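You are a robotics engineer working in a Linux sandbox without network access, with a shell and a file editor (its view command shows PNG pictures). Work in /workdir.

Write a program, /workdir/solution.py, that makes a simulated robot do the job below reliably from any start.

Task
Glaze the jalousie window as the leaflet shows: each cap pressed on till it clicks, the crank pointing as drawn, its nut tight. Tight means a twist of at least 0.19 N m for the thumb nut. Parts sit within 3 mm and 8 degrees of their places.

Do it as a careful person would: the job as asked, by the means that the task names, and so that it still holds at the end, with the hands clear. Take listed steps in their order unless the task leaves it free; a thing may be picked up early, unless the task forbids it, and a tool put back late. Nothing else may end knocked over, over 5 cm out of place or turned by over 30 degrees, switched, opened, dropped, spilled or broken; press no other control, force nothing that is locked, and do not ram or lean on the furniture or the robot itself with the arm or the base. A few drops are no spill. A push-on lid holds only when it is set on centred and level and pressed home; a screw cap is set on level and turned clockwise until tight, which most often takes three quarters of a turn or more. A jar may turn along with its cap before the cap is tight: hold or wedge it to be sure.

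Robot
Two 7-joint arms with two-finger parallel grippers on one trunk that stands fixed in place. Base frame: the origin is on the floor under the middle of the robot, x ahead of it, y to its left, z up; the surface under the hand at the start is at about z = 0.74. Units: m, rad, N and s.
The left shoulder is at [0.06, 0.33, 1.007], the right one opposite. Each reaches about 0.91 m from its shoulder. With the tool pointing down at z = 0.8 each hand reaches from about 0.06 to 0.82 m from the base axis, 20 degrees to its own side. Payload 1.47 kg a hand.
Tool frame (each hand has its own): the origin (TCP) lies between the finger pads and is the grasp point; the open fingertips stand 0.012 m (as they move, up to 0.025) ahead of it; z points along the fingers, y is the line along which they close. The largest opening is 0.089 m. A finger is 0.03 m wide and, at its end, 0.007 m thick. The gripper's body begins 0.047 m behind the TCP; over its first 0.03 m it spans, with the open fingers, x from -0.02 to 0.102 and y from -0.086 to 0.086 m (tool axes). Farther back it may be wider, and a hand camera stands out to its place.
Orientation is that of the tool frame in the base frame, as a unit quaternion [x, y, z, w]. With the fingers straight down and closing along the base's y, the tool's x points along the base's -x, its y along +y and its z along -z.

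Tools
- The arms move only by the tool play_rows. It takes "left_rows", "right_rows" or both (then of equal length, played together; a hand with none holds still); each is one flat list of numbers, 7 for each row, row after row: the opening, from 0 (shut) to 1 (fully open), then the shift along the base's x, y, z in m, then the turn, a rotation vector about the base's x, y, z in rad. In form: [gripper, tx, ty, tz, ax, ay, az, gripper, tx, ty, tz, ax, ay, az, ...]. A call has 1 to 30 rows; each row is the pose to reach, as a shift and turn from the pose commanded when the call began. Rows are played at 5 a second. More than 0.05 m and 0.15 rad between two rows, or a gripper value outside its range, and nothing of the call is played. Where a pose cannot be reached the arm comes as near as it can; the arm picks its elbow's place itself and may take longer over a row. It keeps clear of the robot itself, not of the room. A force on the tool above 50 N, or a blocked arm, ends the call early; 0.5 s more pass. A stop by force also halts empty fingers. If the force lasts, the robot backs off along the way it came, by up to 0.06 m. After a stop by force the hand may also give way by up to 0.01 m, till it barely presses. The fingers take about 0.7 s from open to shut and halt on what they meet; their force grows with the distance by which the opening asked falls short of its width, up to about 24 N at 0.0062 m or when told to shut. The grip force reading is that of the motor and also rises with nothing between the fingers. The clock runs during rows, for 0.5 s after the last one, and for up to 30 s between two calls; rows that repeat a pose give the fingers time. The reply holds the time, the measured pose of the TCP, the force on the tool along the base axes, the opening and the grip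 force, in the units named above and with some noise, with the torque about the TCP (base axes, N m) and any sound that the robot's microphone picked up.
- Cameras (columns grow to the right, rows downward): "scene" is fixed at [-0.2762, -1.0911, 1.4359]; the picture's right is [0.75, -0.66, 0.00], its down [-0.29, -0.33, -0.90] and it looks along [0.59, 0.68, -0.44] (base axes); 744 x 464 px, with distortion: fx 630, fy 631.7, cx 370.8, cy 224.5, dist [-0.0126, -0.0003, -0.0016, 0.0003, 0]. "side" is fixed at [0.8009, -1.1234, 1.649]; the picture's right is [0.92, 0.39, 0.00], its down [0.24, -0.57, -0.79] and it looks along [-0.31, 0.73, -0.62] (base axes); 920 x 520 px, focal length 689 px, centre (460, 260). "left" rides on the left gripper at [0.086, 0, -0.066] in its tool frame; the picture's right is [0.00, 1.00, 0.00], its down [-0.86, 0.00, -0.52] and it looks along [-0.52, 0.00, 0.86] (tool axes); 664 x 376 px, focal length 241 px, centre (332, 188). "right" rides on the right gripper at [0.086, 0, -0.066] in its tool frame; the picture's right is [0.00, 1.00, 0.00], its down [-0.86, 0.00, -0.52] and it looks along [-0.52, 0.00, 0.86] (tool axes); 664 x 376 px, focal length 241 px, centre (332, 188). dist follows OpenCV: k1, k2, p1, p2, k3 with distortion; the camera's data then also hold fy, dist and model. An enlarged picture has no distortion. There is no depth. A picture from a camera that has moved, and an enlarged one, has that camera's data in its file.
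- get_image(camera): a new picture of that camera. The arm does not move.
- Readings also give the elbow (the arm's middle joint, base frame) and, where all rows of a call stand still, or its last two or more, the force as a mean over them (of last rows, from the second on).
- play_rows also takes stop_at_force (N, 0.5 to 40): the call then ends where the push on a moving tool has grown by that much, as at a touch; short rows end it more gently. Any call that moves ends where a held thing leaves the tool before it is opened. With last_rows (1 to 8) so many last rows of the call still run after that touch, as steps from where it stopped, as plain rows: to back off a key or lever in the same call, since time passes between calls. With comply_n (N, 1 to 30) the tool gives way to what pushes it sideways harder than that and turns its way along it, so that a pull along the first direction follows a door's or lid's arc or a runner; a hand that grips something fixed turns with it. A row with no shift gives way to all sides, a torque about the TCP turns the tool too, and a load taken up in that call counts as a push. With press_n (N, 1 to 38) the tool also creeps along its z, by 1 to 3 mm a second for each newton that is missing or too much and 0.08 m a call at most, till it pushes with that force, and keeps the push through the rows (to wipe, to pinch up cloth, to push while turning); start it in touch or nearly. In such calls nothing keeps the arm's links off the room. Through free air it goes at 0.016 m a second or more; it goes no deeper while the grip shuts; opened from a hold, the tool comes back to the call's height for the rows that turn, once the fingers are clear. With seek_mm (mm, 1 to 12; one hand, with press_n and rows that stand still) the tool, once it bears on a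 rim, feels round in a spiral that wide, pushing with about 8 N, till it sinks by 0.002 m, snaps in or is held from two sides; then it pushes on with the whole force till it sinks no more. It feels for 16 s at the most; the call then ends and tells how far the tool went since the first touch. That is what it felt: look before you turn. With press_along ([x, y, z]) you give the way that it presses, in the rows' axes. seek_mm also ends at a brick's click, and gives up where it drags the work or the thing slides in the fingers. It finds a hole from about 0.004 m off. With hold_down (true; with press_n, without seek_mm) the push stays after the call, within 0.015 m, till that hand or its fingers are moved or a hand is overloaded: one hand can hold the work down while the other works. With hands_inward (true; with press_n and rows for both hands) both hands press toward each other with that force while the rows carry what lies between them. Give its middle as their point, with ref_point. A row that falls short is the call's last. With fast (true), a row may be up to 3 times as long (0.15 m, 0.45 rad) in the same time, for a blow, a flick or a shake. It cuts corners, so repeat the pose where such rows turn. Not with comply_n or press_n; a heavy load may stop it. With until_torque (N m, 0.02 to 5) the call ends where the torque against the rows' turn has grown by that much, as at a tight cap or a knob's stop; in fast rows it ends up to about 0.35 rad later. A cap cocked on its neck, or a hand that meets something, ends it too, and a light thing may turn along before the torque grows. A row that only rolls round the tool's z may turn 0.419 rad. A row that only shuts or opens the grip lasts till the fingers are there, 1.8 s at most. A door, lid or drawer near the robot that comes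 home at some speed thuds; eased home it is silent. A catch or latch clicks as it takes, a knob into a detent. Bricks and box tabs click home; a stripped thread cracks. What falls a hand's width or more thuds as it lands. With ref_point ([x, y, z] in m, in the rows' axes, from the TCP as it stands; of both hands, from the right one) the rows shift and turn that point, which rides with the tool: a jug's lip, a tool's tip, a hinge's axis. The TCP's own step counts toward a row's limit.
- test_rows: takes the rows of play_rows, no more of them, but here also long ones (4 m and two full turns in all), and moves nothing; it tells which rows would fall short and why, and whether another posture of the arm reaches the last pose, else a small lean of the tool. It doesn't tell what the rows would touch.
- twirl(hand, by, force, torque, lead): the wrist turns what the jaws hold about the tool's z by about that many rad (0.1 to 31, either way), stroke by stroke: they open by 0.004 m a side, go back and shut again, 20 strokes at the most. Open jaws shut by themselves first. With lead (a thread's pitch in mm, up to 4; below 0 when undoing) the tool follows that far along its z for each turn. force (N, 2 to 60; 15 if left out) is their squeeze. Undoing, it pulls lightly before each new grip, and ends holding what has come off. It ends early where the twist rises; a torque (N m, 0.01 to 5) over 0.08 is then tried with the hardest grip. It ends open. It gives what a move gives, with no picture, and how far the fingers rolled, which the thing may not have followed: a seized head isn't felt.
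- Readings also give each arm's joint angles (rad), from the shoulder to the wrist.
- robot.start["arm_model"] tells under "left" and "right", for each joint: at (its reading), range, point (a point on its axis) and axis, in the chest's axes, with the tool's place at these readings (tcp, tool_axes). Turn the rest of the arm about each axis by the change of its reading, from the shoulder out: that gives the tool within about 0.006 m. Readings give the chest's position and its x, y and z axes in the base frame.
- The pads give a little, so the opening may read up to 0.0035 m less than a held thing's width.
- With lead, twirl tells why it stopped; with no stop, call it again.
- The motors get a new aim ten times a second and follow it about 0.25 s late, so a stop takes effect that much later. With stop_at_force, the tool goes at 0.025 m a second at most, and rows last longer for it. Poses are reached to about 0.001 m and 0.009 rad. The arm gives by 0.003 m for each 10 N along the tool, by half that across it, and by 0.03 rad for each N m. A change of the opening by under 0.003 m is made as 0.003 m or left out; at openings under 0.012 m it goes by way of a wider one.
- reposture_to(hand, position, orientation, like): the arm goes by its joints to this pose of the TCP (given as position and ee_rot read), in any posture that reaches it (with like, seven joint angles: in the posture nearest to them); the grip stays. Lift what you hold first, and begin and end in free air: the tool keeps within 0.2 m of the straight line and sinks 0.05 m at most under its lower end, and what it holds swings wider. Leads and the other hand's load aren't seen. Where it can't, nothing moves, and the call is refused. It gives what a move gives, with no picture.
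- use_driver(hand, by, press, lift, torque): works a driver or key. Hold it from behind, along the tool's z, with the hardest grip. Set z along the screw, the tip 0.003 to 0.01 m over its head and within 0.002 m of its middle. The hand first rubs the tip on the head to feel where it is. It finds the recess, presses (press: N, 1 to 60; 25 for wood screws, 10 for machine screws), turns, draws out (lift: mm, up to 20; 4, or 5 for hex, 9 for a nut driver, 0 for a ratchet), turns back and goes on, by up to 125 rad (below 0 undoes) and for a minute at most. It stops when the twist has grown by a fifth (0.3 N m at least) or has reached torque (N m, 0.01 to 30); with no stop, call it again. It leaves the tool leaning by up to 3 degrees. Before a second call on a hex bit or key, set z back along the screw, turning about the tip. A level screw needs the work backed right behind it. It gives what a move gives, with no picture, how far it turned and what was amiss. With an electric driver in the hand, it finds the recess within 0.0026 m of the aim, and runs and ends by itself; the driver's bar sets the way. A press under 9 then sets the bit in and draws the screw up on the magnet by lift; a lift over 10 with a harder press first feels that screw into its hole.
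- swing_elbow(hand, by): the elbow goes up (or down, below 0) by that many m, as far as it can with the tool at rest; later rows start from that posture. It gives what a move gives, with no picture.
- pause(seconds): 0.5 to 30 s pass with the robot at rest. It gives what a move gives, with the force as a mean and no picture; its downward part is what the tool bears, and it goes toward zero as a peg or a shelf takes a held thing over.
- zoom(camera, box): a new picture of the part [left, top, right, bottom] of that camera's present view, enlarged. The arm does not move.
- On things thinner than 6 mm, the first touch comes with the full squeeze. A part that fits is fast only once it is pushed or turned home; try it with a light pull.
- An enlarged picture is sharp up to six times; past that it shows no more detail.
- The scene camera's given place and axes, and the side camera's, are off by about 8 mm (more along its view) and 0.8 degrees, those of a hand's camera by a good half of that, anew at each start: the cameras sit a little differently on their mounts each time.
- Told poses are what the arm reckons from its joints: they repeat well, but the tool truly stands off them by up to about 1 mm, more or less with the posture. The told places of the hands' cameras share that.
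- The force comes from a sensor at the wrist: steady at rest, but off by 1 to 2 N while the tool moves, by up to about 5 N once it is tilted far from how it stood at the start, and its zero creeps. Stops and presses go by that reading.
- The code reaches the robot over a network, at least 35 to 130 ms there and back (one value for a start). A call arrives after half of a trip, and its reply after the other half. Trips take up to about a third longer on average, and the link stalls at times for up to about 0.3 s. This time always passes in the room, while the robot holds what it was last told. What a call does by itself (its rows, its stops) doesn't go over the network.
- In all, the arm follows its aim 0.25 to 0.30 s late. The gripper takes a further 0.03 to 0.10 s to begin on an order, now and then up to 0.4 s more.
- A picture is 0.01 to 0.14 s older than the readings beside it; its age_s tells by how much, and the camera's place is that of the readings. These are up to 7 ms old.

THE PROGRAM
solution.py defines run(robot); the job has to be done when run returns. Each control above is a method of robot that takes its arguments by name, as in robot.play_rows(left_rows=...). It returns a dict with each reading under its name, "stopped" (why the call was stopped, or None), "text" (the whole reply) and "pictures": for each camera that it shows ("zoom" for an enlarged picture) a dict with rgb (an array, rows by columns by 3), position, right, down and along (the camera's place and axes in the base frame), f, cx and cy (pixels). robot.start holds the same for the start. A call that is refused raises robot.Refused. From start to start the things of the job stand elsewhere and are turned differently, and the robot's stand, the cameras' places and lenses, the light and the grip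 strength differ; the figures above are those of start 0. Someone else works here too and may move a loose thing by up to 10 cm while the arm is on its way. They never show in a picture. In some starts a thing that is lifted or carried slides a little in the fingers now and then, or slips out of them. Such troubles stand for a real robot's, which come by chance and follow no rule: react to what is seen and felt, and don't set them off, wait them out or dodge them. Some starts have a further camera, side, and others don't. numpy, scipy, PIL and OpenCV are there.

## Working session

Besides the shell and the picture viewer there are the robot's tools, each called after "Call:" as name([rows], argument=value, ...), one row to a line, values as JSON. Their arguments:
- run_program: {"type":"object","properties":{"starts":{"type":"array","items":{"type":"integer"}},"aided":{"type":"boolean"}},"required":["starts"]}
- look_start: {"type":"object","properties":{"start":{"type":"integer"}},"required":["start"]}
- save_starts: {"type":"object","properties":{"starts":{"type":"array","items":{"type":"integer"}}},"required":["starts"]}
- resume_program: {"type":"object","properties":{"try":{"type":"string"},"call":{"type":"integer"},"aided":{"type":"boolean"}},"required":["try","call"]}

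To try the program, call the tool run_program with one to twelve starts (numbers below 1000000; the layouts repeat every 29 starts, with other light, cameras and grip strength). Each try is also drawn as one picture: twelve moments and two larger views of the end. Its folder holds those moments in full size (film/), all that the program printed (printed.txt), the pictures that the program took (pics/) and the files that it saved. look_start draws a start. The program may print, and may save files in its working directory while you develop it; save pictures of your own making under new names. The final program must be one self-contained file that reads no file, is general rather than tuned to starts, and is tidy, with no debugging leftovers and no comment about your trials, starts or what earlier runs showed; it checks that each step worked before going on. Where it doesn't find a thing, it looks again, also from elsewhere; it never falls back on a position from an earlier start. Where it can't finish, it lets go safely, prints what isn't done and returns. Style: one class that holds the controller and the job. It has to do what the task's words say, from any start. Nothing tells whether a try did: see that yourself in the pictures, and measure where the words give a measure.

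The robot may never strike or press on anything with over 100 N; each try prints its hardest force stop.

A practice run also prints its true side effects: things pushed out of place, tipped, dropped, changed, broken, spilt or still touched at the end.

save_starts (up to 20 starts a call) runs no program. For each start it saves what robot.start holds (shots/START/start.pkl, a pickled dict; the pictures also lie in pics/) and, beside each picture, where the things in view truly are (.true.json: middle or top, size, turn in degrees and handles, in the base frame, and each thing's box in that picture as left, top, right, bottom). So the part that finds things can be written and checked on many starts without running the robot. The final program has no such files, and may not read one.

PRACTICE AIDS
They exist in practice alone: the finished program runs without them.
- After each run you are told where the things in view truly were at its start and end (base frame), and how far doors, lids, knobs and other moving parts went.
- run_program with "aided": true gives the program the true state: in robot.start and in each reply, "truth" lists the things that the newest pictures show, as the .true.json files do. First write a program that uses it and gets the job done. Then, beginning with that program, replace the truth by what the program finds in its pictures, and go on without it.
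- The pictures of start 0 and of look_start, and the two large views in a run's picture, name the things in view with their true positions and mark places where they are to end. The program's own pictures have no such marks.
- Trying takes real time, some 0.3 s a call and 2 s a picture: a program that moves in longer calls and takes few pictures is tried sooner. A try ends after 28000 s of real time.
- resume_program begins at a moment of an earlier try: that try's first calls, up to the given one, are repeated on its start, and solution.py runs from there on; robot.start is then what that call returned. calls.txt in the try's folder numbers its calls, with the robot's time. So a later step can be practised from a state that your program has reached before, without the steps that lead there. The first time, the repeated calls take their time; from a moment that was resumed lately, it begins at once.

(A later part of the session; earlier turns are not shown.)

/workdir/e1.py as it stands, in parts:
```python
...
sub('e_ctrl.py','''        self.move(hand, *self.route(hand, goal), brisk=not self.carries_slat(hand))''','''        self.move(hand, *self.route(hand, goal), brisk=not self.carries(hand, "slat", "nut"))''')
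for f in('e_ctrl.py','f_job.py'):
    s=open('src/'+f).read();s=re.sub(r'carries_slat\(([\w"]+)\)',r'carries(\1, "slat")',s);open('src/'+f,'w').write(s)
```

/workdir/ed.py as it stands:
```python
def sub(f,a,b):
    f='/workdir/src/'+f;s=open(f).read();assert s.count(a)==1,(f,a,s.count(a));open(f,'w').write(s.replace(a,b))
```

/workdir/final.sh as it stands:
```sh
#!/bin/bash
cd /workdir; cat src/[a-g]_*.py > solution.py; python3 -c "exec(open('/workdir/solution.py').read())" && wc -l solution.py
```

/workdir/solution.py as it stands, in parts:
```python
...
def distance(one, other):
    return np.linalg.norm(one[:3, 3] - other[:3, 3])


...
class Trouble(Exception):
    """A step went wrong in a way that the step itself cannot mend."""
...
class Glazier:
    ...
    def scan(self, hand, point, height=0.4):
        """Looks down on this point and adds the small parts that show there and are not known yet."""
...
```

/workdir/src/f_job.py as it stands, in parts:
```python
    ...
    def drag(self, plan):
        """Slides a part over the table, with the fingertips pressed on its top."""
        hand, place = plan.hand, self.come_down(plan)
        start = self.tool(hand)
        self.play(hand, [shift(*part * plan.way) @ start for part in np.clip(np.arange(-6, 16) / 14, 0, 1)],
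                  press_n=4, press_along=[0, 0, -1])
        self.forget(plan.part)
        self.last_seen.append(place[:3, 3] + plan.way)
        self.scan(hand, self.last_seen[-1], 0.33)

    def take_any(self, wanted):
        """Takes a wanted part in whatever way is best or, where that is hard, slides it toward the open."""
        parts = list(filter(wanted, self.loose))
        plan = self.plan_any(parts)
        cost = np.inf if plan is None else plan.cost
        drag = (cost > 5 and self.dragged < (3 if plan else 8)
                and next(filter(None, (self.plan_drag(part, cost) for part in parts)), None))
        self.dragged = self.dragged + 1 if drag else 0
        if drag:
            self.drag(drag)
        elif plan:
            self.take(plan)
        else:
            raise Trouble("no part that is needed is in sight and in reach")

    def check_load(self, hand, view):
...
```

```bash
cd /workdir && cat src/e_ctrl.py
```

```text
# ---------------------------------------------------------------- the controller and the job

class Trouble(Exception):
    """A step went wrong in a way that the step itself cannot mend."""


class Slip(Trouble):
    """A part has left the fingers."""


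class OutOfReach(Trouble):
    """The arm has stopped short of a pose, without having met anything."""


class Glazier:
    def __init__(self, robot):
        self.robot = robot
        self.reading = robot.start
        self.grip = {hand: 1.0 for hand in SIDE}
        self.mount = {hand: self.told_mount(hand) for hand in SIDE}
        self.mount_error = {hand: np.zeros(6) for hand in SIDE}
        chest = np.array(robot.start["chest position"])
        self.shoulder = {hand: chest + robot.start["arm_model"][hand]["point"][1] for hand in SIDE}
        self.table = TABLE
        self.frame = self.leaflet = self.holder = None
        self.loose = []         # the small parts that lie on the table
        self.racked = []        # the slats that stand in the holder
        self.fitted = []        # all that is on the window
        self.obstacles = []     # solids round things that were felt but not seen
        self.shunned = []       # tool poses at which a grasp has failed
        self.last_seen = []     # points near which parts that are being looked for were last known to be
        self.troubles = 0       # how often a step has gone wrong
        self.dragged = 0        # how often parts have been slid since one was last taken
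        self.clicks = 0         # how many clicks the microphone has picked up
        self.load = {}          # for each hand that holds a part: that part, with its place in the tool frame

    # ------------------------------------------------------------ readings and moves

    def tool(self, hand):
        return pose(self.reading[hand + "_position"], Rotation.from_quat(self.reading[hand + "_ee_rot"]).as_matrix())

    def opening(self, hand):
        return self.reading[hand + "_grip_width"]

    def holds(self, hand):
        return self.opening(hand) > max(0.002, self.load[hand].width - 0.008)

    def carries(self, hand, *kinds):
        return hand in self.load and self.load[hand].kind in kinds

    def wrist_roll(self, hand, tool):
        """Roughly what the last joint reads at this pose."""
        away = tool[:3, 3] - 0.2 * tool[:3, 2] - self.shoulder[hand]
        return wrap(SIDE[hand] * (lean_and_spin(tool[:3, :3])[1] - np.arctan2(away[1], away[0])) - np.pi)

    def wrist(self, hand, tool):
        """The shortest way from the shoulder to the wrist at this pose."""
        along = tool[:3, 2]
        away = tool[:3, 3] - WRIST_LENGTH * along - self.shoulder[hand]
        return away - 0.076 * unit(away - (away @ along) * along)

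    def stretch(self, hand, tool):
        return np.linalg.norm(self.wrist(hand, tool))

    def wrist_bend(self, hand, tool):
        """How far the tool points below the line of the forearm, with the elbow up."""
        wrist = self.wrist(hand, tool)
        span, level = np.linalg.norm(wrist), unit(wrist[:2])
        corner = np.arccos(np.clip((span ** 2 + FOREARM ** 2 - UPPER_ARM ** 2) / (2 * span * FOREARM), -1, 1))
        return np.arctan2(-tool[2, 2], tool[:2, 2] @ level) - np.arctan2(-wrist[2], wrist[:2] @ level) - corner - FOREARM_KINK

    def reaches(self, hand, tool, slack=0.0):
        """Whether the hand gets to this pose with its wrist bent, from the height at which it travels, less slack."""
        above = raised(tool, max(0, self.table + TRAVEL_HEIGHT - tool[2, 3]))
        from_other_arm = np.linalg.norm((apply(tool, (0, 0, -WRIST_LENGTH)) - self.shoulder[OTHER[hand]])[:2])
        return (max(self.stretch(hand, tool), self.stretch(hand, above) - slack) < ARM_STRETCH and from_other_arm > 0.185
                and abs(self.wrist_roll(hand, tool)) < 2.6 and self.wrist_bend(hand, raised(tool, 0.02)) > 0.22)

    def within_reach(self, hand, tool):
        """This pose, drawn toward the shoulder as far as the arm needs."""
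        while self.stretch(hand, tool) > ARM_STRETCH - 0.02:
            tool = shift(*0.01 * unit(self.shoulder[hand] - tool[:3, 3])[:2]) @ tool
        return tool

    def rows_to(self, hand, goals, step=0.045, swing=0.14):
        """The poses, one a row, that lead through goals without winding the wrist past its stop."""
        here, poses = self.tool(hand), []
        joint = self.reading[hand + "_joint angles"][6]
        roll = joint + wrap(self.wrist_roll(hand, here) - joint)
        for goal in goals:
            (lean0, spin0), (lean1, spin1) = lean_and_spin(here[:3, :3]), lean_and_spin(goal[:3, :3])
            spin = wrap(spin1 - spin0)
            goal_roll = roll + wrap(self.wrist_roll(hand, goal) - roll)
            if abs(spin) > 0.3 or abs(goal_roll) > 2.9:
                goal_roll = self.wrist_roll(hand, goal)
                spin += 2 * np.pi * np.round((SIDE[hand] * (goal_roll - roll) - spin) / (2 * np.pi))
            way = goal[:3, 3] - here[:3, 3]
            count = 1 + int(max(np.linalg.norm(way) / step, (abs(spin) + np.linalg.norm(lean1 - lean0)) / swing))
            for part in np.arange(1, count + 1) / count:
                poses.append(pose(here[:3, 3] + part * way, turn(*lean0 + part * (lean1 - lean0))
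                                  @ turn(z=spin0 + part * spin) @ FINGERS_DOWN))
            here, roll = goal, goal_roll
        return poses

    def rows(self, hand, poses):
        """The argument of play_rows for these poses, from where the tool stands."""
        here, turned, rows = self.tool(hand), np.zeros(3), []
        for p in poses:
            short = rotation_between(here, p)
            turned = min((short, short - 2 * np.pi * unit(short)), key=lambda t: np.linalg.norm(t - turned))
            rows.append([self.grip[hand], *(p[:3, 3] - here[:3, 3]), *turned])
        return {hand + "_rows": np.ravel(rows).tolist()}

    def play(self, hand, poses, **options):
        """Plays poses as rows; returns why the call stopped, or None."""
        return self.heed(hand, self.robot.play_rows(**self.rows(hand, poses), **options))

    def heed(self, hand, reading):
        """Takes in the reply to a move."""
        self.reading = reading
        self.clicks += any(line.startswith("heard") and "snap" in line for line in self.reading["text"].splitlines())
        if hand in self.load and ("left the tool" in (self.reading["stopped"] or "") or not self.holds(hand)):
            self.last_seen.append(self.tool(hand)[:3, 3])
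            raise Slip(f"the {self.load.pop(hand).kind} slipped from the fingers")
        return self.reading["stopped"]

    def move(self, hand, *goals, step=0.045, brisk=False):
        """Moves through goals in free air."""
        poses = self.rows_to(hand, goals, *((0.055, 0.25) if brisk else (step,)))
        while poses:
            count = 1
            while count < min(30, len(poses)) and np.linalg.norm(rotation_between(self.tool(hand), poses[count])) < 2.9:
                count += 1
            if self.play(hand, poses[:count], fast=brisk):
                raise Trouble(f"the {hand} hand did not get through: {self.reading['stopped']}")
            if distance(self.tool(hand), poses[count - 1]) > 0.012:
                raise OutOfReach(f"the {hand} hand does not reach where it should")
            poses = poses[count:]

    def settle(self, hand, goal):
        """Moves to a nearby goal and takes up what the arm leaves of the way."""
        for _ in range(3):
            self.move(hand, goal, step=0.025)
            if distance(self.tool(hand), goal) < 0.0007 and np.linalg.norm(rotation_between(self.tool(hand), goal)) < 0.006:
                break

    def feel(self, hand, goal, force, step=0.004, **options):
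        """Moves straight toward goal till the push has grown by force; returns whether it has."""
        poses = self.rows_to(hand, [goal], max(step, distance(self.tool(hand), goal) / 29))
        return bool(self.play(hand, poses, stop_at_force=force, **options))

    def set_grip(self, hand, opening):
        self.grip[hand] = float(np.clip(opening / WIDEST, 0, 1))
        self.play(hand, [self.tool(hand)])

    def travel_level(self, hand):
        return self.table + TRAVEL_HEIGHT + 0.08 * self.carries(hand, "slat")

    def route(self, hand, goal):
        """The corners of a way up, across over everything on the table, and down to goal.

        The nut, which rolls, goes no higher than it has to.
        """
        here, relief = self.tool(hand), self.relief()
        for level in self.travel_level(hand) + np.arange(-4 * self.carries(hand, "nut"), 8) * 0.025:
            up, over = (raised(p, max(0, level - p[2, 3])) for p in (here, goal))
            across = self.rows_to(hand, [up, over], 0.02)[len(self.rows_to(hand, [up], 0.02)):-1]
            if all(hand_room(relief, p, self.grip[hand] * WIDEST) == len(MARGINS) for p in across):
                break
        return ([up, up] if up[2, 3] > here[2, 3] + 0.01 else []) + ([over, over, goal] if over[2, 3] > goal[2, 3] else [goal])

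    def unwind(self, hand):
        """Brings the arm back to its plain posture, by way of a pose at which the upper arm stands upright."""
        y, z, axes = SIDE[hand] * 0.42, self.table + 0.35, upright(0, 20 * DEG)
        try:
            self.move(hand, *self.route(hand, pose((0.61, y, z), axes)), brisk=not self.carries(hand, "slat", "nut"))
        except OutOfReach:
            if self.tool(hand)[2, 3] < self.travel_level(hand) - 0.005:
                raise
        for x in (0.48, 0.53, 0.57):
            with suppress(self.robot.Refused):
                self.heed(hand, self.robot.reposture_to(hand=hand, position=[x, y, float(z)], like=PLAIN_POSTURE,
                                                        orientation=Rotation.from_matrix(axes).as_quat().tolist()))
                return

    def travel(self, hand, goal):
        """Goes to goal over everything on the table, first unwinding the arm if a joint would meet its stop."""
        trial = self.robot.test_rows(**self.rows(hand, self.rows_to(hand, self.route(hand, goal), 0.1, 0.4)[:30]))
        if "every row is in reach" not in trial["text"] or abs(np.take(self.reading[hand + "_joint angles"], (0, 2))).max() > 2.4:
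            self.unwind(hand)
        self.move(hand, *self.route(hand, goal), brisk=not self.carries(hand, "slat", "nut"))

    def make_way(self, hand):
        """Takes the hand back to its own side."""
        rest = pose((0.36, SIDE[hand] * 0.52, self.table + 0.33), upright(0, 20 * DEG))
        if distance(self.tool(hand), rest) > 0.05:
            self.travel(hand, rest)

    # ------------------------------------------------------------ cameras

    def told_mount(self, hand):
        """Where the pictures' data put the camera on the tool: at its usual place, or well off that along its view."""
        ahead = (inverse(self.tool(hand) @ CAMERA_MOUNT) @ camera_of(self.robot.start["pictures"][hand]))[2, 3]
        return CAMERA_MOUNT @ shift(z=ahead * (abs(ahead) > 0.0015))

    def look(self, hand, points=None):
        """A picture of the hand's camera, enlarged round points if they are given."""
        size = np.array([664, 376])
        box = [0, 0, *size]
        if points is not None:
            camera = self.tool(hand) @ CAMERA_MOUNT @ twist(self.mount_error[hand])
            pixels = project(Record(camera=camera, f=241.4, centre=size / 2), points)
            half = size / 2 * np.clip((np.ptp(pixels, axis=0) / size).max(), 1 / 6, 1)
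            middle = np.clip((pixels.max(0) + pixels.min(0)) / 2, half, size - half)
            box = [*(middle - half), *(middle + half)]
        if box[2] - box[0] > 640:
            picture = self.robot.get_image(camera=hand)["pictures"][hand]
        else:
            picture = self.robot.zoom(camera=hand, box=[round(float(b), 1) for b in box])["pictures"]["zoom"]
        return make_view(picture, self.mount[hand], self.mount_error[hand], self.opening(hand))

    def look_at(self, hand, kind, place, around=0.012):
        corners = apply(place, SHAPES[kind].points)
        return self.look(hand, np.vstack([corners + offset for offset in grid([around, around, 0], 2)]))

    def overhead(self, hand, point, height):
        """The pose at which the camera looks straight down on this point of the table, or the nearest in reach."""
        axes = upright(0, CAMERA_SLANT)
        return self.within_reach(hand, pose((*point[:2], self.table + height) - axes @ CAMERA_MOUNT[:3, 3], axes))

    def aside(self):
        """A step by which the viewpoints move after each trouble, so that things are seen from elsewhere."""
        return 0.035 * min(1, self.troubles) * turn(z=2.4 * self.troubles)[0]

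    def look_down(self, hand, point, height):
        """A picture from above this point of the table, or from as near as the arm gets, with the fingers wide open."""
        with suppress(OutOfReach):
            self.travel(hand, self.overhead(hand, point, height))
        if self.grip[hand] < 1:
            self.set_grip(hand, WIDEST)
        return self.look(hand)

    # ------------------------------------------------------------ what stands where

    def solids(self, without=None):
        """All that is known to stand on the table."""
        solids = self.obstacles + ([] if self.frame is None else moved(self.frame, FRAME_BULK))
        solids += [] if self.leaflet is None else moved(self.leaflet, LEAFLET)
        solids += [] if self.holder is None else moved(self.holder, [HOLDER])
        for part in self.loose + self.racked + self.fitted:
            solids += [] if part is without else moved(part.place, SHAPES[part.kind].solids)
        return solids

    def relief(self, without=None):
        return make_relief(self.solids(without), self.table)

    def calibrate_camera(self, hand):
        """Finds the camera's mount from pictures of the fingers, wide open and nearly shut."""
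        views = []
        for opening, sides in ((0.035, [(-1, 1)]), (WIDEST, [(-1,), (1,)])):
            self.set_grip(hand, opening)
            self.reading = self.robot.pause(seconds=0.5)
            for side in sides:
                corners = [(x, s * (opening / 2 + y), tip_of(opening) + z)
                           for s, x, y, z in product(side, (-0.02, 0.02), (-0.004, 0.024), (0.004, -0.055))]
                views.append(self.look(hand, apply(self.tool(hand), corners)))
        result = max((calibrate(guess, views) for guess in grid([0.004, 0.006, 0.011, 0, 0, 0], 3)), key=lambda r: r.merit)
        if result.merit < 0.28:
            raise Trouble(f"the {hand} camera does not show its fingers well")
        self.mount_error[hand] = result.mount_error
        return views

    def find_window(self):
        """Calibrates both cameras and finds the frame and the leaflet."""
        fingers, wide = {}, {}
        for hand, y in (("left", 0.45), ("right", -0.05)):
            self.look_down(hand, (0.55, y), 0.47)
            fingers[hand], wide[hand] = self.calibrate_camera(hand), self.look(hand)
        frame = find_frame(list(wide.values()), self.table).place
        for hand, x, y in (("left", 0.02, 0.24), ("right", 0.06, -0.1)):
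            view = self.look_down(hand, apply(frame, (x, y, 0)), 0.42)
            found = fit([view], FRAME, frame, [0.01, 0.01, 0.005, 0, 0, 0.03], (0.014, 0.006, 0.003),
                        tries=grid([0.008, 0.008, 0.006, 0, 0, 0.025], 5))
            if found.merit < 0.14:
                raise Trouble("the window frame is not in sight")
            frame = flat(*found.place[:2, 3], self.table, yaw_of(found.place))
            result = calibrate(self.mount_error[hand], fingers[hand], [wide[hand], view], frame)
            self.mount_error[hand], frame = result.mount_error, result.frame
            if hand == "left":
                self.make_way(hand)
        self.frame, self.table = frame, frame[2, 3]
        leaflet = find_leaflet(view, frame)
        self.leaflet = leaflet.place if leaflet.merit > 0.5 else frame @ shift(0.2)

    def find_slats(self):
        """Finds the holder and the slats that still stand in it."""
        offsets = [y for y in HOLDER_SLOTS if y not in [part.offset for part in self.fitted if part.kind == "slat"]]
        guess = self.frame @ shift(0.04, 0.38) if self.holder is None else self.holder
        for x, y, height in ((0.02, 0, 0.46), (0.02, 0, 0.4), (-0.06, 0.03, 0.43), (0.06, -0.03, 0.43), (0, 0.06, 0.37)):
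            view = self.look_down("left", apply(guess, (x, y, 0)) + self.aside(), height)
            holder = find_holder(view, self.frame, offsets, guess)
            if holder.merit < 0.2 or sorted(map(str, holder.colours)) != sorted(SLAT_COLOURS[-len(offsets):]):
                continue
            as_expected, guess = distance(holder.place, guess) < (0.05 if holder.merit > 0.32 else 0.003), holder.place
            if as_expected:
                self.holder = holder.place
                self.racked = [Record(kind="slat", place=holder.place @ shift(0, offset, SLAT_REST), offset=offset, colour=colour)
                               for offset, colour in zip(offsets, holder.colours)]
                return
        raise Trouble("the slats are not in sight")

    def sight_frame(self, views, near):
        """The frame's place as these pictures show it, true above all round the pose near."""
        others = [s for part in self.racked + self.fitted for s in moved(part.place, SHAPES[part.kind].solids)]
        for hand, part in self.load.items():
            others += moved(self.tool(hand) @ part.held, SHAPES[part.kind].solids)
        frame = fit(views, FRAME, self.frame, [0.003, 0.003, 0.002, 0.004, 0.004, 0.004], (0.006, 0.003, 0.0015), others,
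                    grid([0.003, 0.003, 0.002, 0, 0, 0], 5), near)
        return frame.place if frame.merit > 0.12 and frame.seen > 80 else self.frame

    def scan(self, hand, point, height=0.4):
        """Looks down on this point and adds the small parts that show there and are not known yet."""
        self.make_way(OTHER[hand])
        view = self.look_down(hand, point, height)
        correction = self.frame @ inverse(self.sight_frame([view], self.frame))
        view.camera = correction @ view.camera
        for kind, spots in spot_parts(view, self.table, outline(view, [*self.solids(), *view.screens], 1)):
            screens = self.solids()
            u, v = np.round(project(view, apply(spots[0], (0, 0, 0.013)))).astype(int)
            if self.count(kind) < WANTED[kind] and not outline(view, screens, 1)[v, u]:
                close = self.look_at(hand, kind, spots[0], 0.02)
                close.camera = correction @ close.camera
                self.loose += filter(None, [recognise(close, kind, spots, screens)])

    def count(self, kind):
        return sum(part.kind == kind for part in [*self.loose, *self.racked, *self.fitted, *self.load.values()])

    def survey(self):
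        """Looks over the table till all the small parts are found."""
        points = list(apply(self.frame, [(x, y, 0) for x, y in VIEWPOINTS]))
        for point in points[:2] + self.last_seen[::-1] + points[2:]:
            if all(self.count(kind) == number for kind, number in WANTED.items()):
                break
            if not any(np.linalg.norm(part.place[:2, 3] - point[:2]) < 0.003 for part in self.loose):
                self.scan("left" if point[1] > self.frame[1, 3] + 0.1 else "right", point + self.aside())
        self.last_seen = []
```

```bash
cd /workdir && cp -r src old/src_066 && cat ed.py && python3 - <<'E'
from ed import sub
sub('f_job.py', """        self.scan(hand, self.last_seen[-1], 0.33)

    def take_any""", """        self.scan(hand, self.last_seen[-1], 0.33)
        if any(distance(part.place, place) < 0.3 * np.linalg.norm(plan.way) for part in self.loose):
            self.shunned.append(start)

    def take_any""")
sub('f_job.py', """        else:
            raise Trouble("no part that is needed is in sight and in reach")""", """        else:
            self.shunned.clear()
            raise Trouble("no part that is needed is in sight and in reach")""")
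E
./final.sh; awk 'length>130' solution.py; export OMP_NUM_THREADS=1 OPENBLAS_NUM_THREADS=1; timeout 500 python3 smoke.py 15 3 2>&1 | tail -20
```

```text
def sub(f,a,b):
    f='/workdir/src/'+f;s=open(f).read();assert s.count(a)==1,(f,a,s.count(a));open(f,'w').write(s.replace(a,b))
1866 solution.py
  set down cap right [ 0.025 -0.26 ]
  drag cap
  drag cap
  set down cap right [-0.055 -0.32 ]
  drag cap
  drag cap
  drag cap
  set down cap right [-0.135 -0.3  ]
The window is glazed.
15 calls 279
  set down crank right [-0.081 -0.354]
  set down cap right [ 0.025 -0.26 ]
  set down cap right [-0.135 -0.26 ]
  set down cap right [-0.015 -0.32 ]
  drag cap
  set down cap right [ 0.065 -0.36 ]
  drag cap
  set down cap right [ 0.145 -0.26 ]
The window is glazed.
3 calls 274
```

```bash
cd /workdir && cat src/a_geom.py src/b_parts.py
```

```text
"""Glazes a jalousie window: slats, clip caps, crank and thumb nut, in the leaflet's order.

Everything is found by fitting solid models of the parts to the edges in the hand cameras' pictures.
The window frame also serves as the target on which both cameras are calibrated.
"""
from contextlib import suppress
from functools import lru_cache, partial
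from itertools import islice, product
from types import SimpleNamespace as Record

import cv2
import numpy as np
from scipy.spatial.transform import Rotation

DEG = np.pi / 180
UP = np.array([0.0, 0.0, 1.0])


# ---------------------------------------------------------------- poses (4 x 4 matrices)

def turn(x=0.0, y=0.0, z=0.0):
    return cv2.Rodrigues(np.array([x, y, z], float))[0]


def pose(position=(0, 0, 0), axes=np.eye(3)):
    result = np.eye(4)
    result[:3, :3], result[:3, 3] = axes, position
    return result


def shift(x=0.0, y=0.0, z=0.0):
    return pose((x, y, z))


def flat(x, y, z, yaw):
    return pose((x, y, z), turn(z=yaw))


def twist(six):
    return pose(six[:3], turn(*six[3:]))


def inverse(frame):
    return pose(-frame[:3, :3].T @ frame[:3, 3], frame[:3, :3].T)


def apply(frame, points):
    return np.asarray(points) @ frame[:3, :3].T + frame[:3, 3]


def yaw_of(frame):
    return np.arctan2(frame[1, 0], frame[0, 0])


def lean_of(frame):
    return np.arccos(min(1.0, abs(frame[2, 2])))


def wrap(angle, period=2 * np.pi):
    return (angle + period / 2) % period - period / 2


def unit(vectors):
    return vectors / np.maximum(np.linalg.norm(vectors, axis=-1, keepdims=True), 1e-12)


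def rotation_between(start, goal):
    return Rotation.from_matrix(goal[:3, :3] @ start[:3, :3].T).as_rotvec()


def distance(one, other):
    return np.linalg.norm(one[:3, 3] - other[:3, 3])


def raised(frame, by):
    return shift(z=by) @ frame


# ---------------------------------------------------------------- solid models

def loft(bottom, top):
    """The convex solid between two rings of corners."""
    bottom, top = np.array(bottom, float), np.array(top, float)
    middle = np.vstack([bottom, top]).mean(0)
    normals = np.vstack([np.cross(np.roll(bottom, -1, 0) - bottom, top - bottom),
                         np.cross(bottom[1] - bottom[0], bottom[2] - bottom[1]),
                         np.cross(top[1] - top[0], top[2] - top[1])])
    anchors = np.vstack([bottom, bottom[0], top[0]])
    normals = unit(normals) * np.sign(((anchors - middle) * normals).sum(1))[:, None]
    return Record(bottom=bottom, top=top, normals=normals, offsets=(normals * anchors).sum(1))


def rectangle(xs, ys, z):
    return [(xs[0], ys[0], z), (xs[1], ys[0], z), (xs[1], ys[1], z), (xs[0], ys[1], z)]


def circle(x, y, z, radius, corners=16, phase=0.0):
    angles = phase + 2 * np.pi * np.arange(corners) / corners
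    return np.c_[x + radius * np.cos(angles), y + radius * np.sin(angles), np.full(corners, z)]


def block(xs, ys, zs):
    return loft(rectangle(xs, ys, zs[0]), rectangle(xs, ys, zs[1]))


def rod(x, y, zs, radius, corners=16, phase=0.0):
    return loft(circle(x, y, zs[0], radius, corners, phase), circle(x, y, zs[1], radius, corners, phase))


def moved(frame, solids):
    return [loft(apply(frame, s.bottom), apply(frame, s.top)) for s in solids]


def corners_of(solids):
    return np.vstack([ring for s in solids for ring in (s.bottom, s.top)])


def depth_outside(solid, points):
    """How far each point lies outside the solid's faces (below zero inside it)."""
    return (points @ solid.normals.T - solid.offsets).max(-1)


def model(solids, spacing, lines=(), most=24):
    """Samples along the edges of solids, and along further lines (ring, normal) drawn on them."""
    edges = []
    for index, s in enumerate(solids):
        n = len(s.bottom)
        for i in range(n):
            j = (i + 1) % n
            edges += [(s.bottom[i], s.bottom[j], s.normals[i], s.normals[n], index),
                      (s.top[i], s.top[j], s.normals[i], s.normals[n + 1], index),
                      (s.bottom[j], s.top[j], s.normals[i], s.normals[j], index)]
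    for ring, normal in lines:
        edges += [(a, b, normal, normal, -1) for a, b in zip(ring, np.roll(ring, -1, 0))]
    rows = []
    for a, b, left, right, index in edges:
        length = np.linalg.norm(b - a)
        count = min(most, int(length / spacing + 0.7))
        rows += [[*(a + (b - a) * (k + 0.5) / count), *(b - a) / length, *left, *right, index] for k in range(count)]
    rows = np.array(rows)
    for index, s in enumerate(solids):
        rows = rows[(depth_outside(s, rows[:, :3]) > 1e-4) | np.isin(rows[:, 12], (index, -1))]
    left, right = rows[:, 6:9], rows[:, 9:12]
    return Record(solids=solids, points=rows[:, :3], tangents=rows[:, 3:6], left=left, right=right,
                  crease=((left * right).sum(1) < 0.6) | (rows[:, 12] < 0))


def blocked(points, eye, solids):
    """Which of the points have a solid between them and the eye."""
    hit = np.zeros(len(points), bool)
    for s in solids:
        at_point = points @ s.normals.T - s.offsets + 1.5e-4
        rate = s.normals @ eye - s.offsets + 1.5e-4 - at_point
        crossing = -at_point / np.where(abs(rate) < 1e-12, 1e-12, rate)
        hit |= np.where(rate < 0, crossing, 0).max(1, initial=0) < np.where(rate >= 0, crossing, 1).min(1, initial=1)
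    return hit


# ---------------------------------------------------------------- the hand

FINGERS_DOWN = np.diag([-1.0, 1.0, -1.0])
CAMERA_MOUNT = pose((0.0864, 0.0, -0.0662), Rotation.from_matrix(
    [[0, -0.8562, -0.5167], [1, 0, 0], [0, -0.5167, 0.8562]]).as_matrix())
CAMERA_SLANT = 31.1 * DEG
WIDEST = 0.0889
SIDE = {"left": 1, "right": -1}
OTHER = {"left": "right", "right": "left"}
UPPER_ARM, FOREARM, FOREARM_KINK, WRIST_LENGTH, ARM_STRETCH = 0.2976, 0.3507, 12.6 * DEG, 0.247, 0.640
PLAIN_POSTURE = [0.0, -0.4, 0.0, 2.25, 0.0, 0.95, 0.0]


def tip_of(opening):
    """How far the fingertips stand ahead of the TCP."""
    return 0.0115 + np.sqrt(0.055 ** 2 - (opening / 2 - 0.009) ** 2) - 0.042


def finger_solids(opening, grow=0.0):
    """Boxes round the fingers and their links, in the tool frame."""
    tip, face, solids = tip_of(opening), opening / 2, []
    swing = np.arcsin((face - 0.009) / 0.055)
    for s in (-1, 1):
        for half, inner, outer, back, front in ((0.016, 0.0, 0.007, 0.041, 0.0), (0.008, 0.007, 0.014, 0.041, 0.008),
                                                (0.018, 0.003, 0.019, 0.054, 0.038)):
            solids.append(block((-half - grow, half + grow), (s * (face + inner - grow), s * (face + outer + grow)),
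                                (tip - back - grow, tip - front + grow)))
        solids.append(loft(rectangle((-0.018 - grow, 0.018 + grow), (s * 0.012, s * 0.06), -0.076),
                           rectangle((-0.018 - grow, 0.018 + grow), (s * (face + 0.003 - grow), s * (face + 0.02 + grow)),
                                     tip - 0.046)))
        knuckle = [(0.035, -0.1), (0.035 + 0.058 * np.sin(swing + 0.47), -0.09 + 0.058 * np.cos(swing + 0.47)),
                   (0.035 + 0.063 * np.sin(swing + 0.08), -0.09 + 0.063 * np.cos(swing + 0.08)), (face + 0.014, tip - 0.04)]
        solids.append(loft(*[[(x, s * (y + grow), z + grow) for y, z in knuckle] for x in (-0.009 - grow, 0.009 + grow)]))
    return solids


HAND_BODY = [loft(rectangle((-0.023, 0.023), (-0.053, 0.053), -0.046), rectangle((-0.039, 0.039), (-0.053, 0.053), -0.145)),
             block((-0.058, -0.025), (-0.025, 0.025), (-0.125, -0.079)), block((0.068, 0.112), (-0.016, 0.016), (-0.105, -0.056)),
             block((0.03, 0.09), (-0.008, 0.008), (-0.13, -0.085)), block((-0.04, 0.04), (-0.054, 0.054), (-0.18, -0.145)),
             loft(rectangle((-0.04, 0.04), (-0.04, 0.04), -0.18), rectangle((-0.1, 0.1), (-0.1, 0.1), -0.23)),
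             block((-0.1, 0.1), (-0.1, 0.1), (-0.29, -0.23))]


def finger_model(opening):
    """The pads, plates and ribs of both fingers, on which the camera's mount is calibrated."""
    tip, solids = tip_of(opening), []
    for s, (half, back, front, radius, inner, outer) in product((-1, 1), (
            (0.0147, 0.0387, 0.0008, 0.0029, 0.00014, 0.00205), (0.01616, 0.03976, 0.0002, 0.003, 0.00205, 0.00704),
            (0.00803, 0.05, 0.0073, 0.0072, 0.00704, 0.01406))):
        corners = rectangle((radius - half, half - radius), (tip - back + radius, tip - front - radius), 0)
        ring = np.vstack([circle(x, z, 0, radius, 8, np.pi + k * np.pi / 2)[:3] for k, (x, z, _) in enumerate(corners)])
        solids.append(loft(*[ring[:, (0, 2, 1)] + (0, s * (opening / 2 + y), 0) for y in (inner, outer)]))
    return model(solids, 0.0015)


def link_solids(opening):
    """What hides the fingers' roots from the camera."""
    tip, wide = tip_of(opening), (-0.0185, 0.0185)
    return [block((-0.03, 0.03), (-0.1, 0.1), (-0.1, tip - 0.05)),
            *(loft(rectangle(wide, (s * 0.012, s * 0.028), -0.076),
                   rectangle(wide, (s * (opening / 2 + 0.003), s * (opening / 2 + 0.019)), tip - 0.048)) for s in (-1, 1))]


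def upright(heading, pitch=0.0):
    """Tool axes with the camera's side toward heading and the fingers pitched toward that side."""
    return turn(z=heading - np.pi) @ turn(y=pitch) @ FINGERS_DOWN


def lean_and_spin(axes):
    """Splits tool axes into a lean from the vertical (rotation vector) and a spin about the vertical."""
    swing = np.array([axes[1, 2], -axes[0, 2], 0.0])
    lean = unit(swing) * np.arctan2(np.linalg.norm(swing), -axes[2, 2])
    return lean, yaw_of(turn(*-lean) @ axes @ FINGERS_DOWN)


# ---------------------------------------------------------------- the parts

TABLE, TRAVEL_HEIGHT = 0.74, 0.185
WANTED = {"cap": 8, "crank": 1, "nut": 1}
VIEWPOINTS = ((0, -0.05), (0.04, -0.4), (0.17, -0.14), (-0.12, -0.2), (0, 0.12), (0, 0.03), (0.06, -0.15),
              (0.19, -0.3), (0, 0.3), (-0.13, 0.09), (0.15, 0.12))
FRAME_HALF = (0.132, 0.220)
SLOTS = 0.1653 - 0.0891 * np.arange(4)
CLIP_X, CLIP_TOP = 0.106, 0.1216
SPINDLE = np.array([-0.1051, -0.1801])
COLLAR_TOP, HEXAGON_TOP, SPINDLE_TOP = 0.0551, 0.063, 0.0808


def clip_solids(side, y):
    """One U channel with its chamfered mouth."""
    lip, back, walls = CLIP_TOP - 0.004, (side * 0.111, side * 0.1141), (side * 0.098, side * 0.111)
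    across = (y - 0.0065, y + 0.0065)
    solids = [block(back, across, (0.006, lip)),
              loft(rectangle(back, across, lip), rectangle((side * 0.1126, side * 0.1138), across, CLIP_TOP))]
    for s in (-1, 1):
        wall, rim = (y + s * 0.0035, y + s * 0.0065), (y + s * 0.005, y + s * 0.0063)
        solids += [block(walls, wall, (0.006, lip)), loft(rectangle(walls, wall, lip), rectangle(walls, rim, CLIP_TOP))]
    return solids


def bar_solids():
    solids = [block((-0.116, 0.116), (-0.220, -0.2003), (0, 0.0443)), block((-0.116, 0.116), (0.2055, 0.220), (0, 0.0443))]
    for s in (-1, 1):
        solids += [block((s * 0.116, s * 0.132), (-0.220, 0.220), (0, 0.0443)),
                   block((s * 0.1138, s * 0.1166), (-0.167, 0.180), (0.049, 0.058))]
    return solids


def spindle_solids():
    x, y = SPINDLE
    return [rod(x, y, (0.048, COLLAR_TOP), 0.012, 24), rod(x, y, (COLLAR_TOP, HEXAGON_TOP), 0.0052, 6),
            rod(x, y, (HEXAGON_TOP, SPINDLE_TOP - 0.0015), 0.003),
            loft(circle(x, y, SPINDLE_TOP - 0.0015, 0.003), circle(x, y, SPINDLE_TOP, 0.002))]


def crank_model():
    arm = np.vstack([circle(0, 0, 0, 0.012, 24, 86 * DEG)[:13], circle(0.062, 0, 0, 0.008, 16, -86 * DEG)[:9]])
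    knob = [rod(0.062, 0, (0.012, 0.0178), 0.0055), rod(0.062, 0, (0.018, 0.0325), 0.0074)]
    return model([loft(arm, arm + 0.012 * UP), *knob], 0.0018, [(circle(0, 0, 0.012, 0.0056, 6, np.pi / 6), UP)])


FRAME = model(bar_solids() + spindle_solids() + [s for side in (-1, 1) for y in SLOTS for s in clip_solids(side, y)],
              0.008, most=40)
FRAME_BULK = [*bar_solids(), *spindle_solids()[:3],
              block(SPINDLE[0] + np.array([-0.017, 0.017]), SPINDLE[1] + np.array([-0.017, 0.017]), (0, 0.048)),
              *(block((s * 0.098, s * 0.1141), (y - 0.0065, y + 0.0065), (0, CLIP_TOP)) for s in (-1, 1) for y in SLOTS),
              *(block((s * 0.132, s * 0.153), (y - 0.013, y + 0.013), (0, 0.006)) for s in (-1, 1) for y in (-0.087, 0.14))]
LEAFLET = [block((0.01 * k, 0.195), (-0.225, 0.225), (0, 0.019 * (k + 1))) for k in range(14)]
HOLDER = block((-0.095, 0.095), (-0.085, 0.085), (0, 0.04))
HOLDER_SLOTS = np.array([-0.06, -0.02, 0.02, 0.06])
SLAT_REST, SLAT_HEIGHT, CAP_HEIGHT = 0.008, 0.1, 0.0168

# Each part has its origin in the middle of its underside (the crank's under its hole) and x along its length.
SHAPES = {"slat": model([block((-0.11, 0.11), (-0.003, 0.003), (0, SLAT_HEIGHT))], 0.001, most=30),
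          "cap": model([loft(rectangle((-0.0115, 0.0115), (-0.01, 0.01), 0),
                             rectangle((-0.0111, 0.0111), (-0.00965, 0.00965), CAP_HEIGHT))], 0.0015),
          "crank": crank_model(),
          "nut": model([rod(0, 0, (0.005, 0.0132), 0.0124, 24), rod(0, 0, (0, 0.005), 0.0073, 24)], 0.0018,
                       [(circle(0, 0, 0.0138, 0.0034, 24), UP), (circle(0, 0, 0, 0.0036, 24), -UP)])}
UNDERSIDES = {"cap": model([], 0.0015, [(np.array(rectangle((-0.0087, 0.0087), (-0.0072, 0.0072), 0)), -UP)]),
              "nut": model([], 0.0015, [(circle(0, 0, 0, 0.007, 24), -UP)])}
SLAT_TOP = model([], 0.006, [(np.array(rectangle((-0.11, 0.11), (-0.003, 0.003), SLAT_HEIGHT)), UP)], most=36)
CLIPS = {side: model(clip_solids(side, 0), 0.001, most=16) for side in (-1, 1)}
STEM = model(spindle_solids(), 0.001)


def lie(kind, yaws, roll=0, slope=0, spin=0):
    """One way for a part to rest on the table (angles in degrees), and the yaws at which to look for it."""
    axes = turn(y=slope * DEG) @ turn(x=roll * DEG) @ turn(z=spin * DEG)
    lowest = (corners_of(SHAPES[kind].solids) @ axes.T)[:, 2].min()
    return Record(place=pose((*-0.007 * axes[:2, 2], -lowest), axes), yaws=np.array(yaws) * DEG)


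# The first lie of each part is upright; the others are those of a part that has fallen.
LIES = {"cap": [lie("cap", range(0, 180, 30)), lie("cap", range(0, 360, 30), 90), lie("cap", range(0, 360, 30), 90, spin=90),
                lie("cap", range(0, 180, 30), 180)],
        "crank": [lie("crank", [0]), lie("crank", [-18, -9, 0], -90, 3.7), lie("crank", [0, 9, 18], 90, 3.7),
                  lie("crank", [-9, 0], -150, -13.7), lie("crank", [0, 9], 150, -13.7), lie("crank", [-5, 5], 180, -16.5)],
        "nut": [lie("nut", [0]), lie("nut", range(0, 360, 20), 90), lie("nut", [0], 180)]}

# The leaflet: the slats' colours from the left, the far caps before the near ones, and where the crank points.
SLAT_COLOURS = ("green", "green", "frosted", "frosted")
CAP_SIDES = (1, -1)
CRANK_YAW, CRANK_PLAY = -30 * DEG, 9 * DEG
SLAT_SEAT, CAP_SEAT, CRANK_SEAT, NUT_SEAT = 0.014, 0.114, 0.0565, 0.0688
NUT_TIGHT, NUT_AIM = 0.19, 0.26
```

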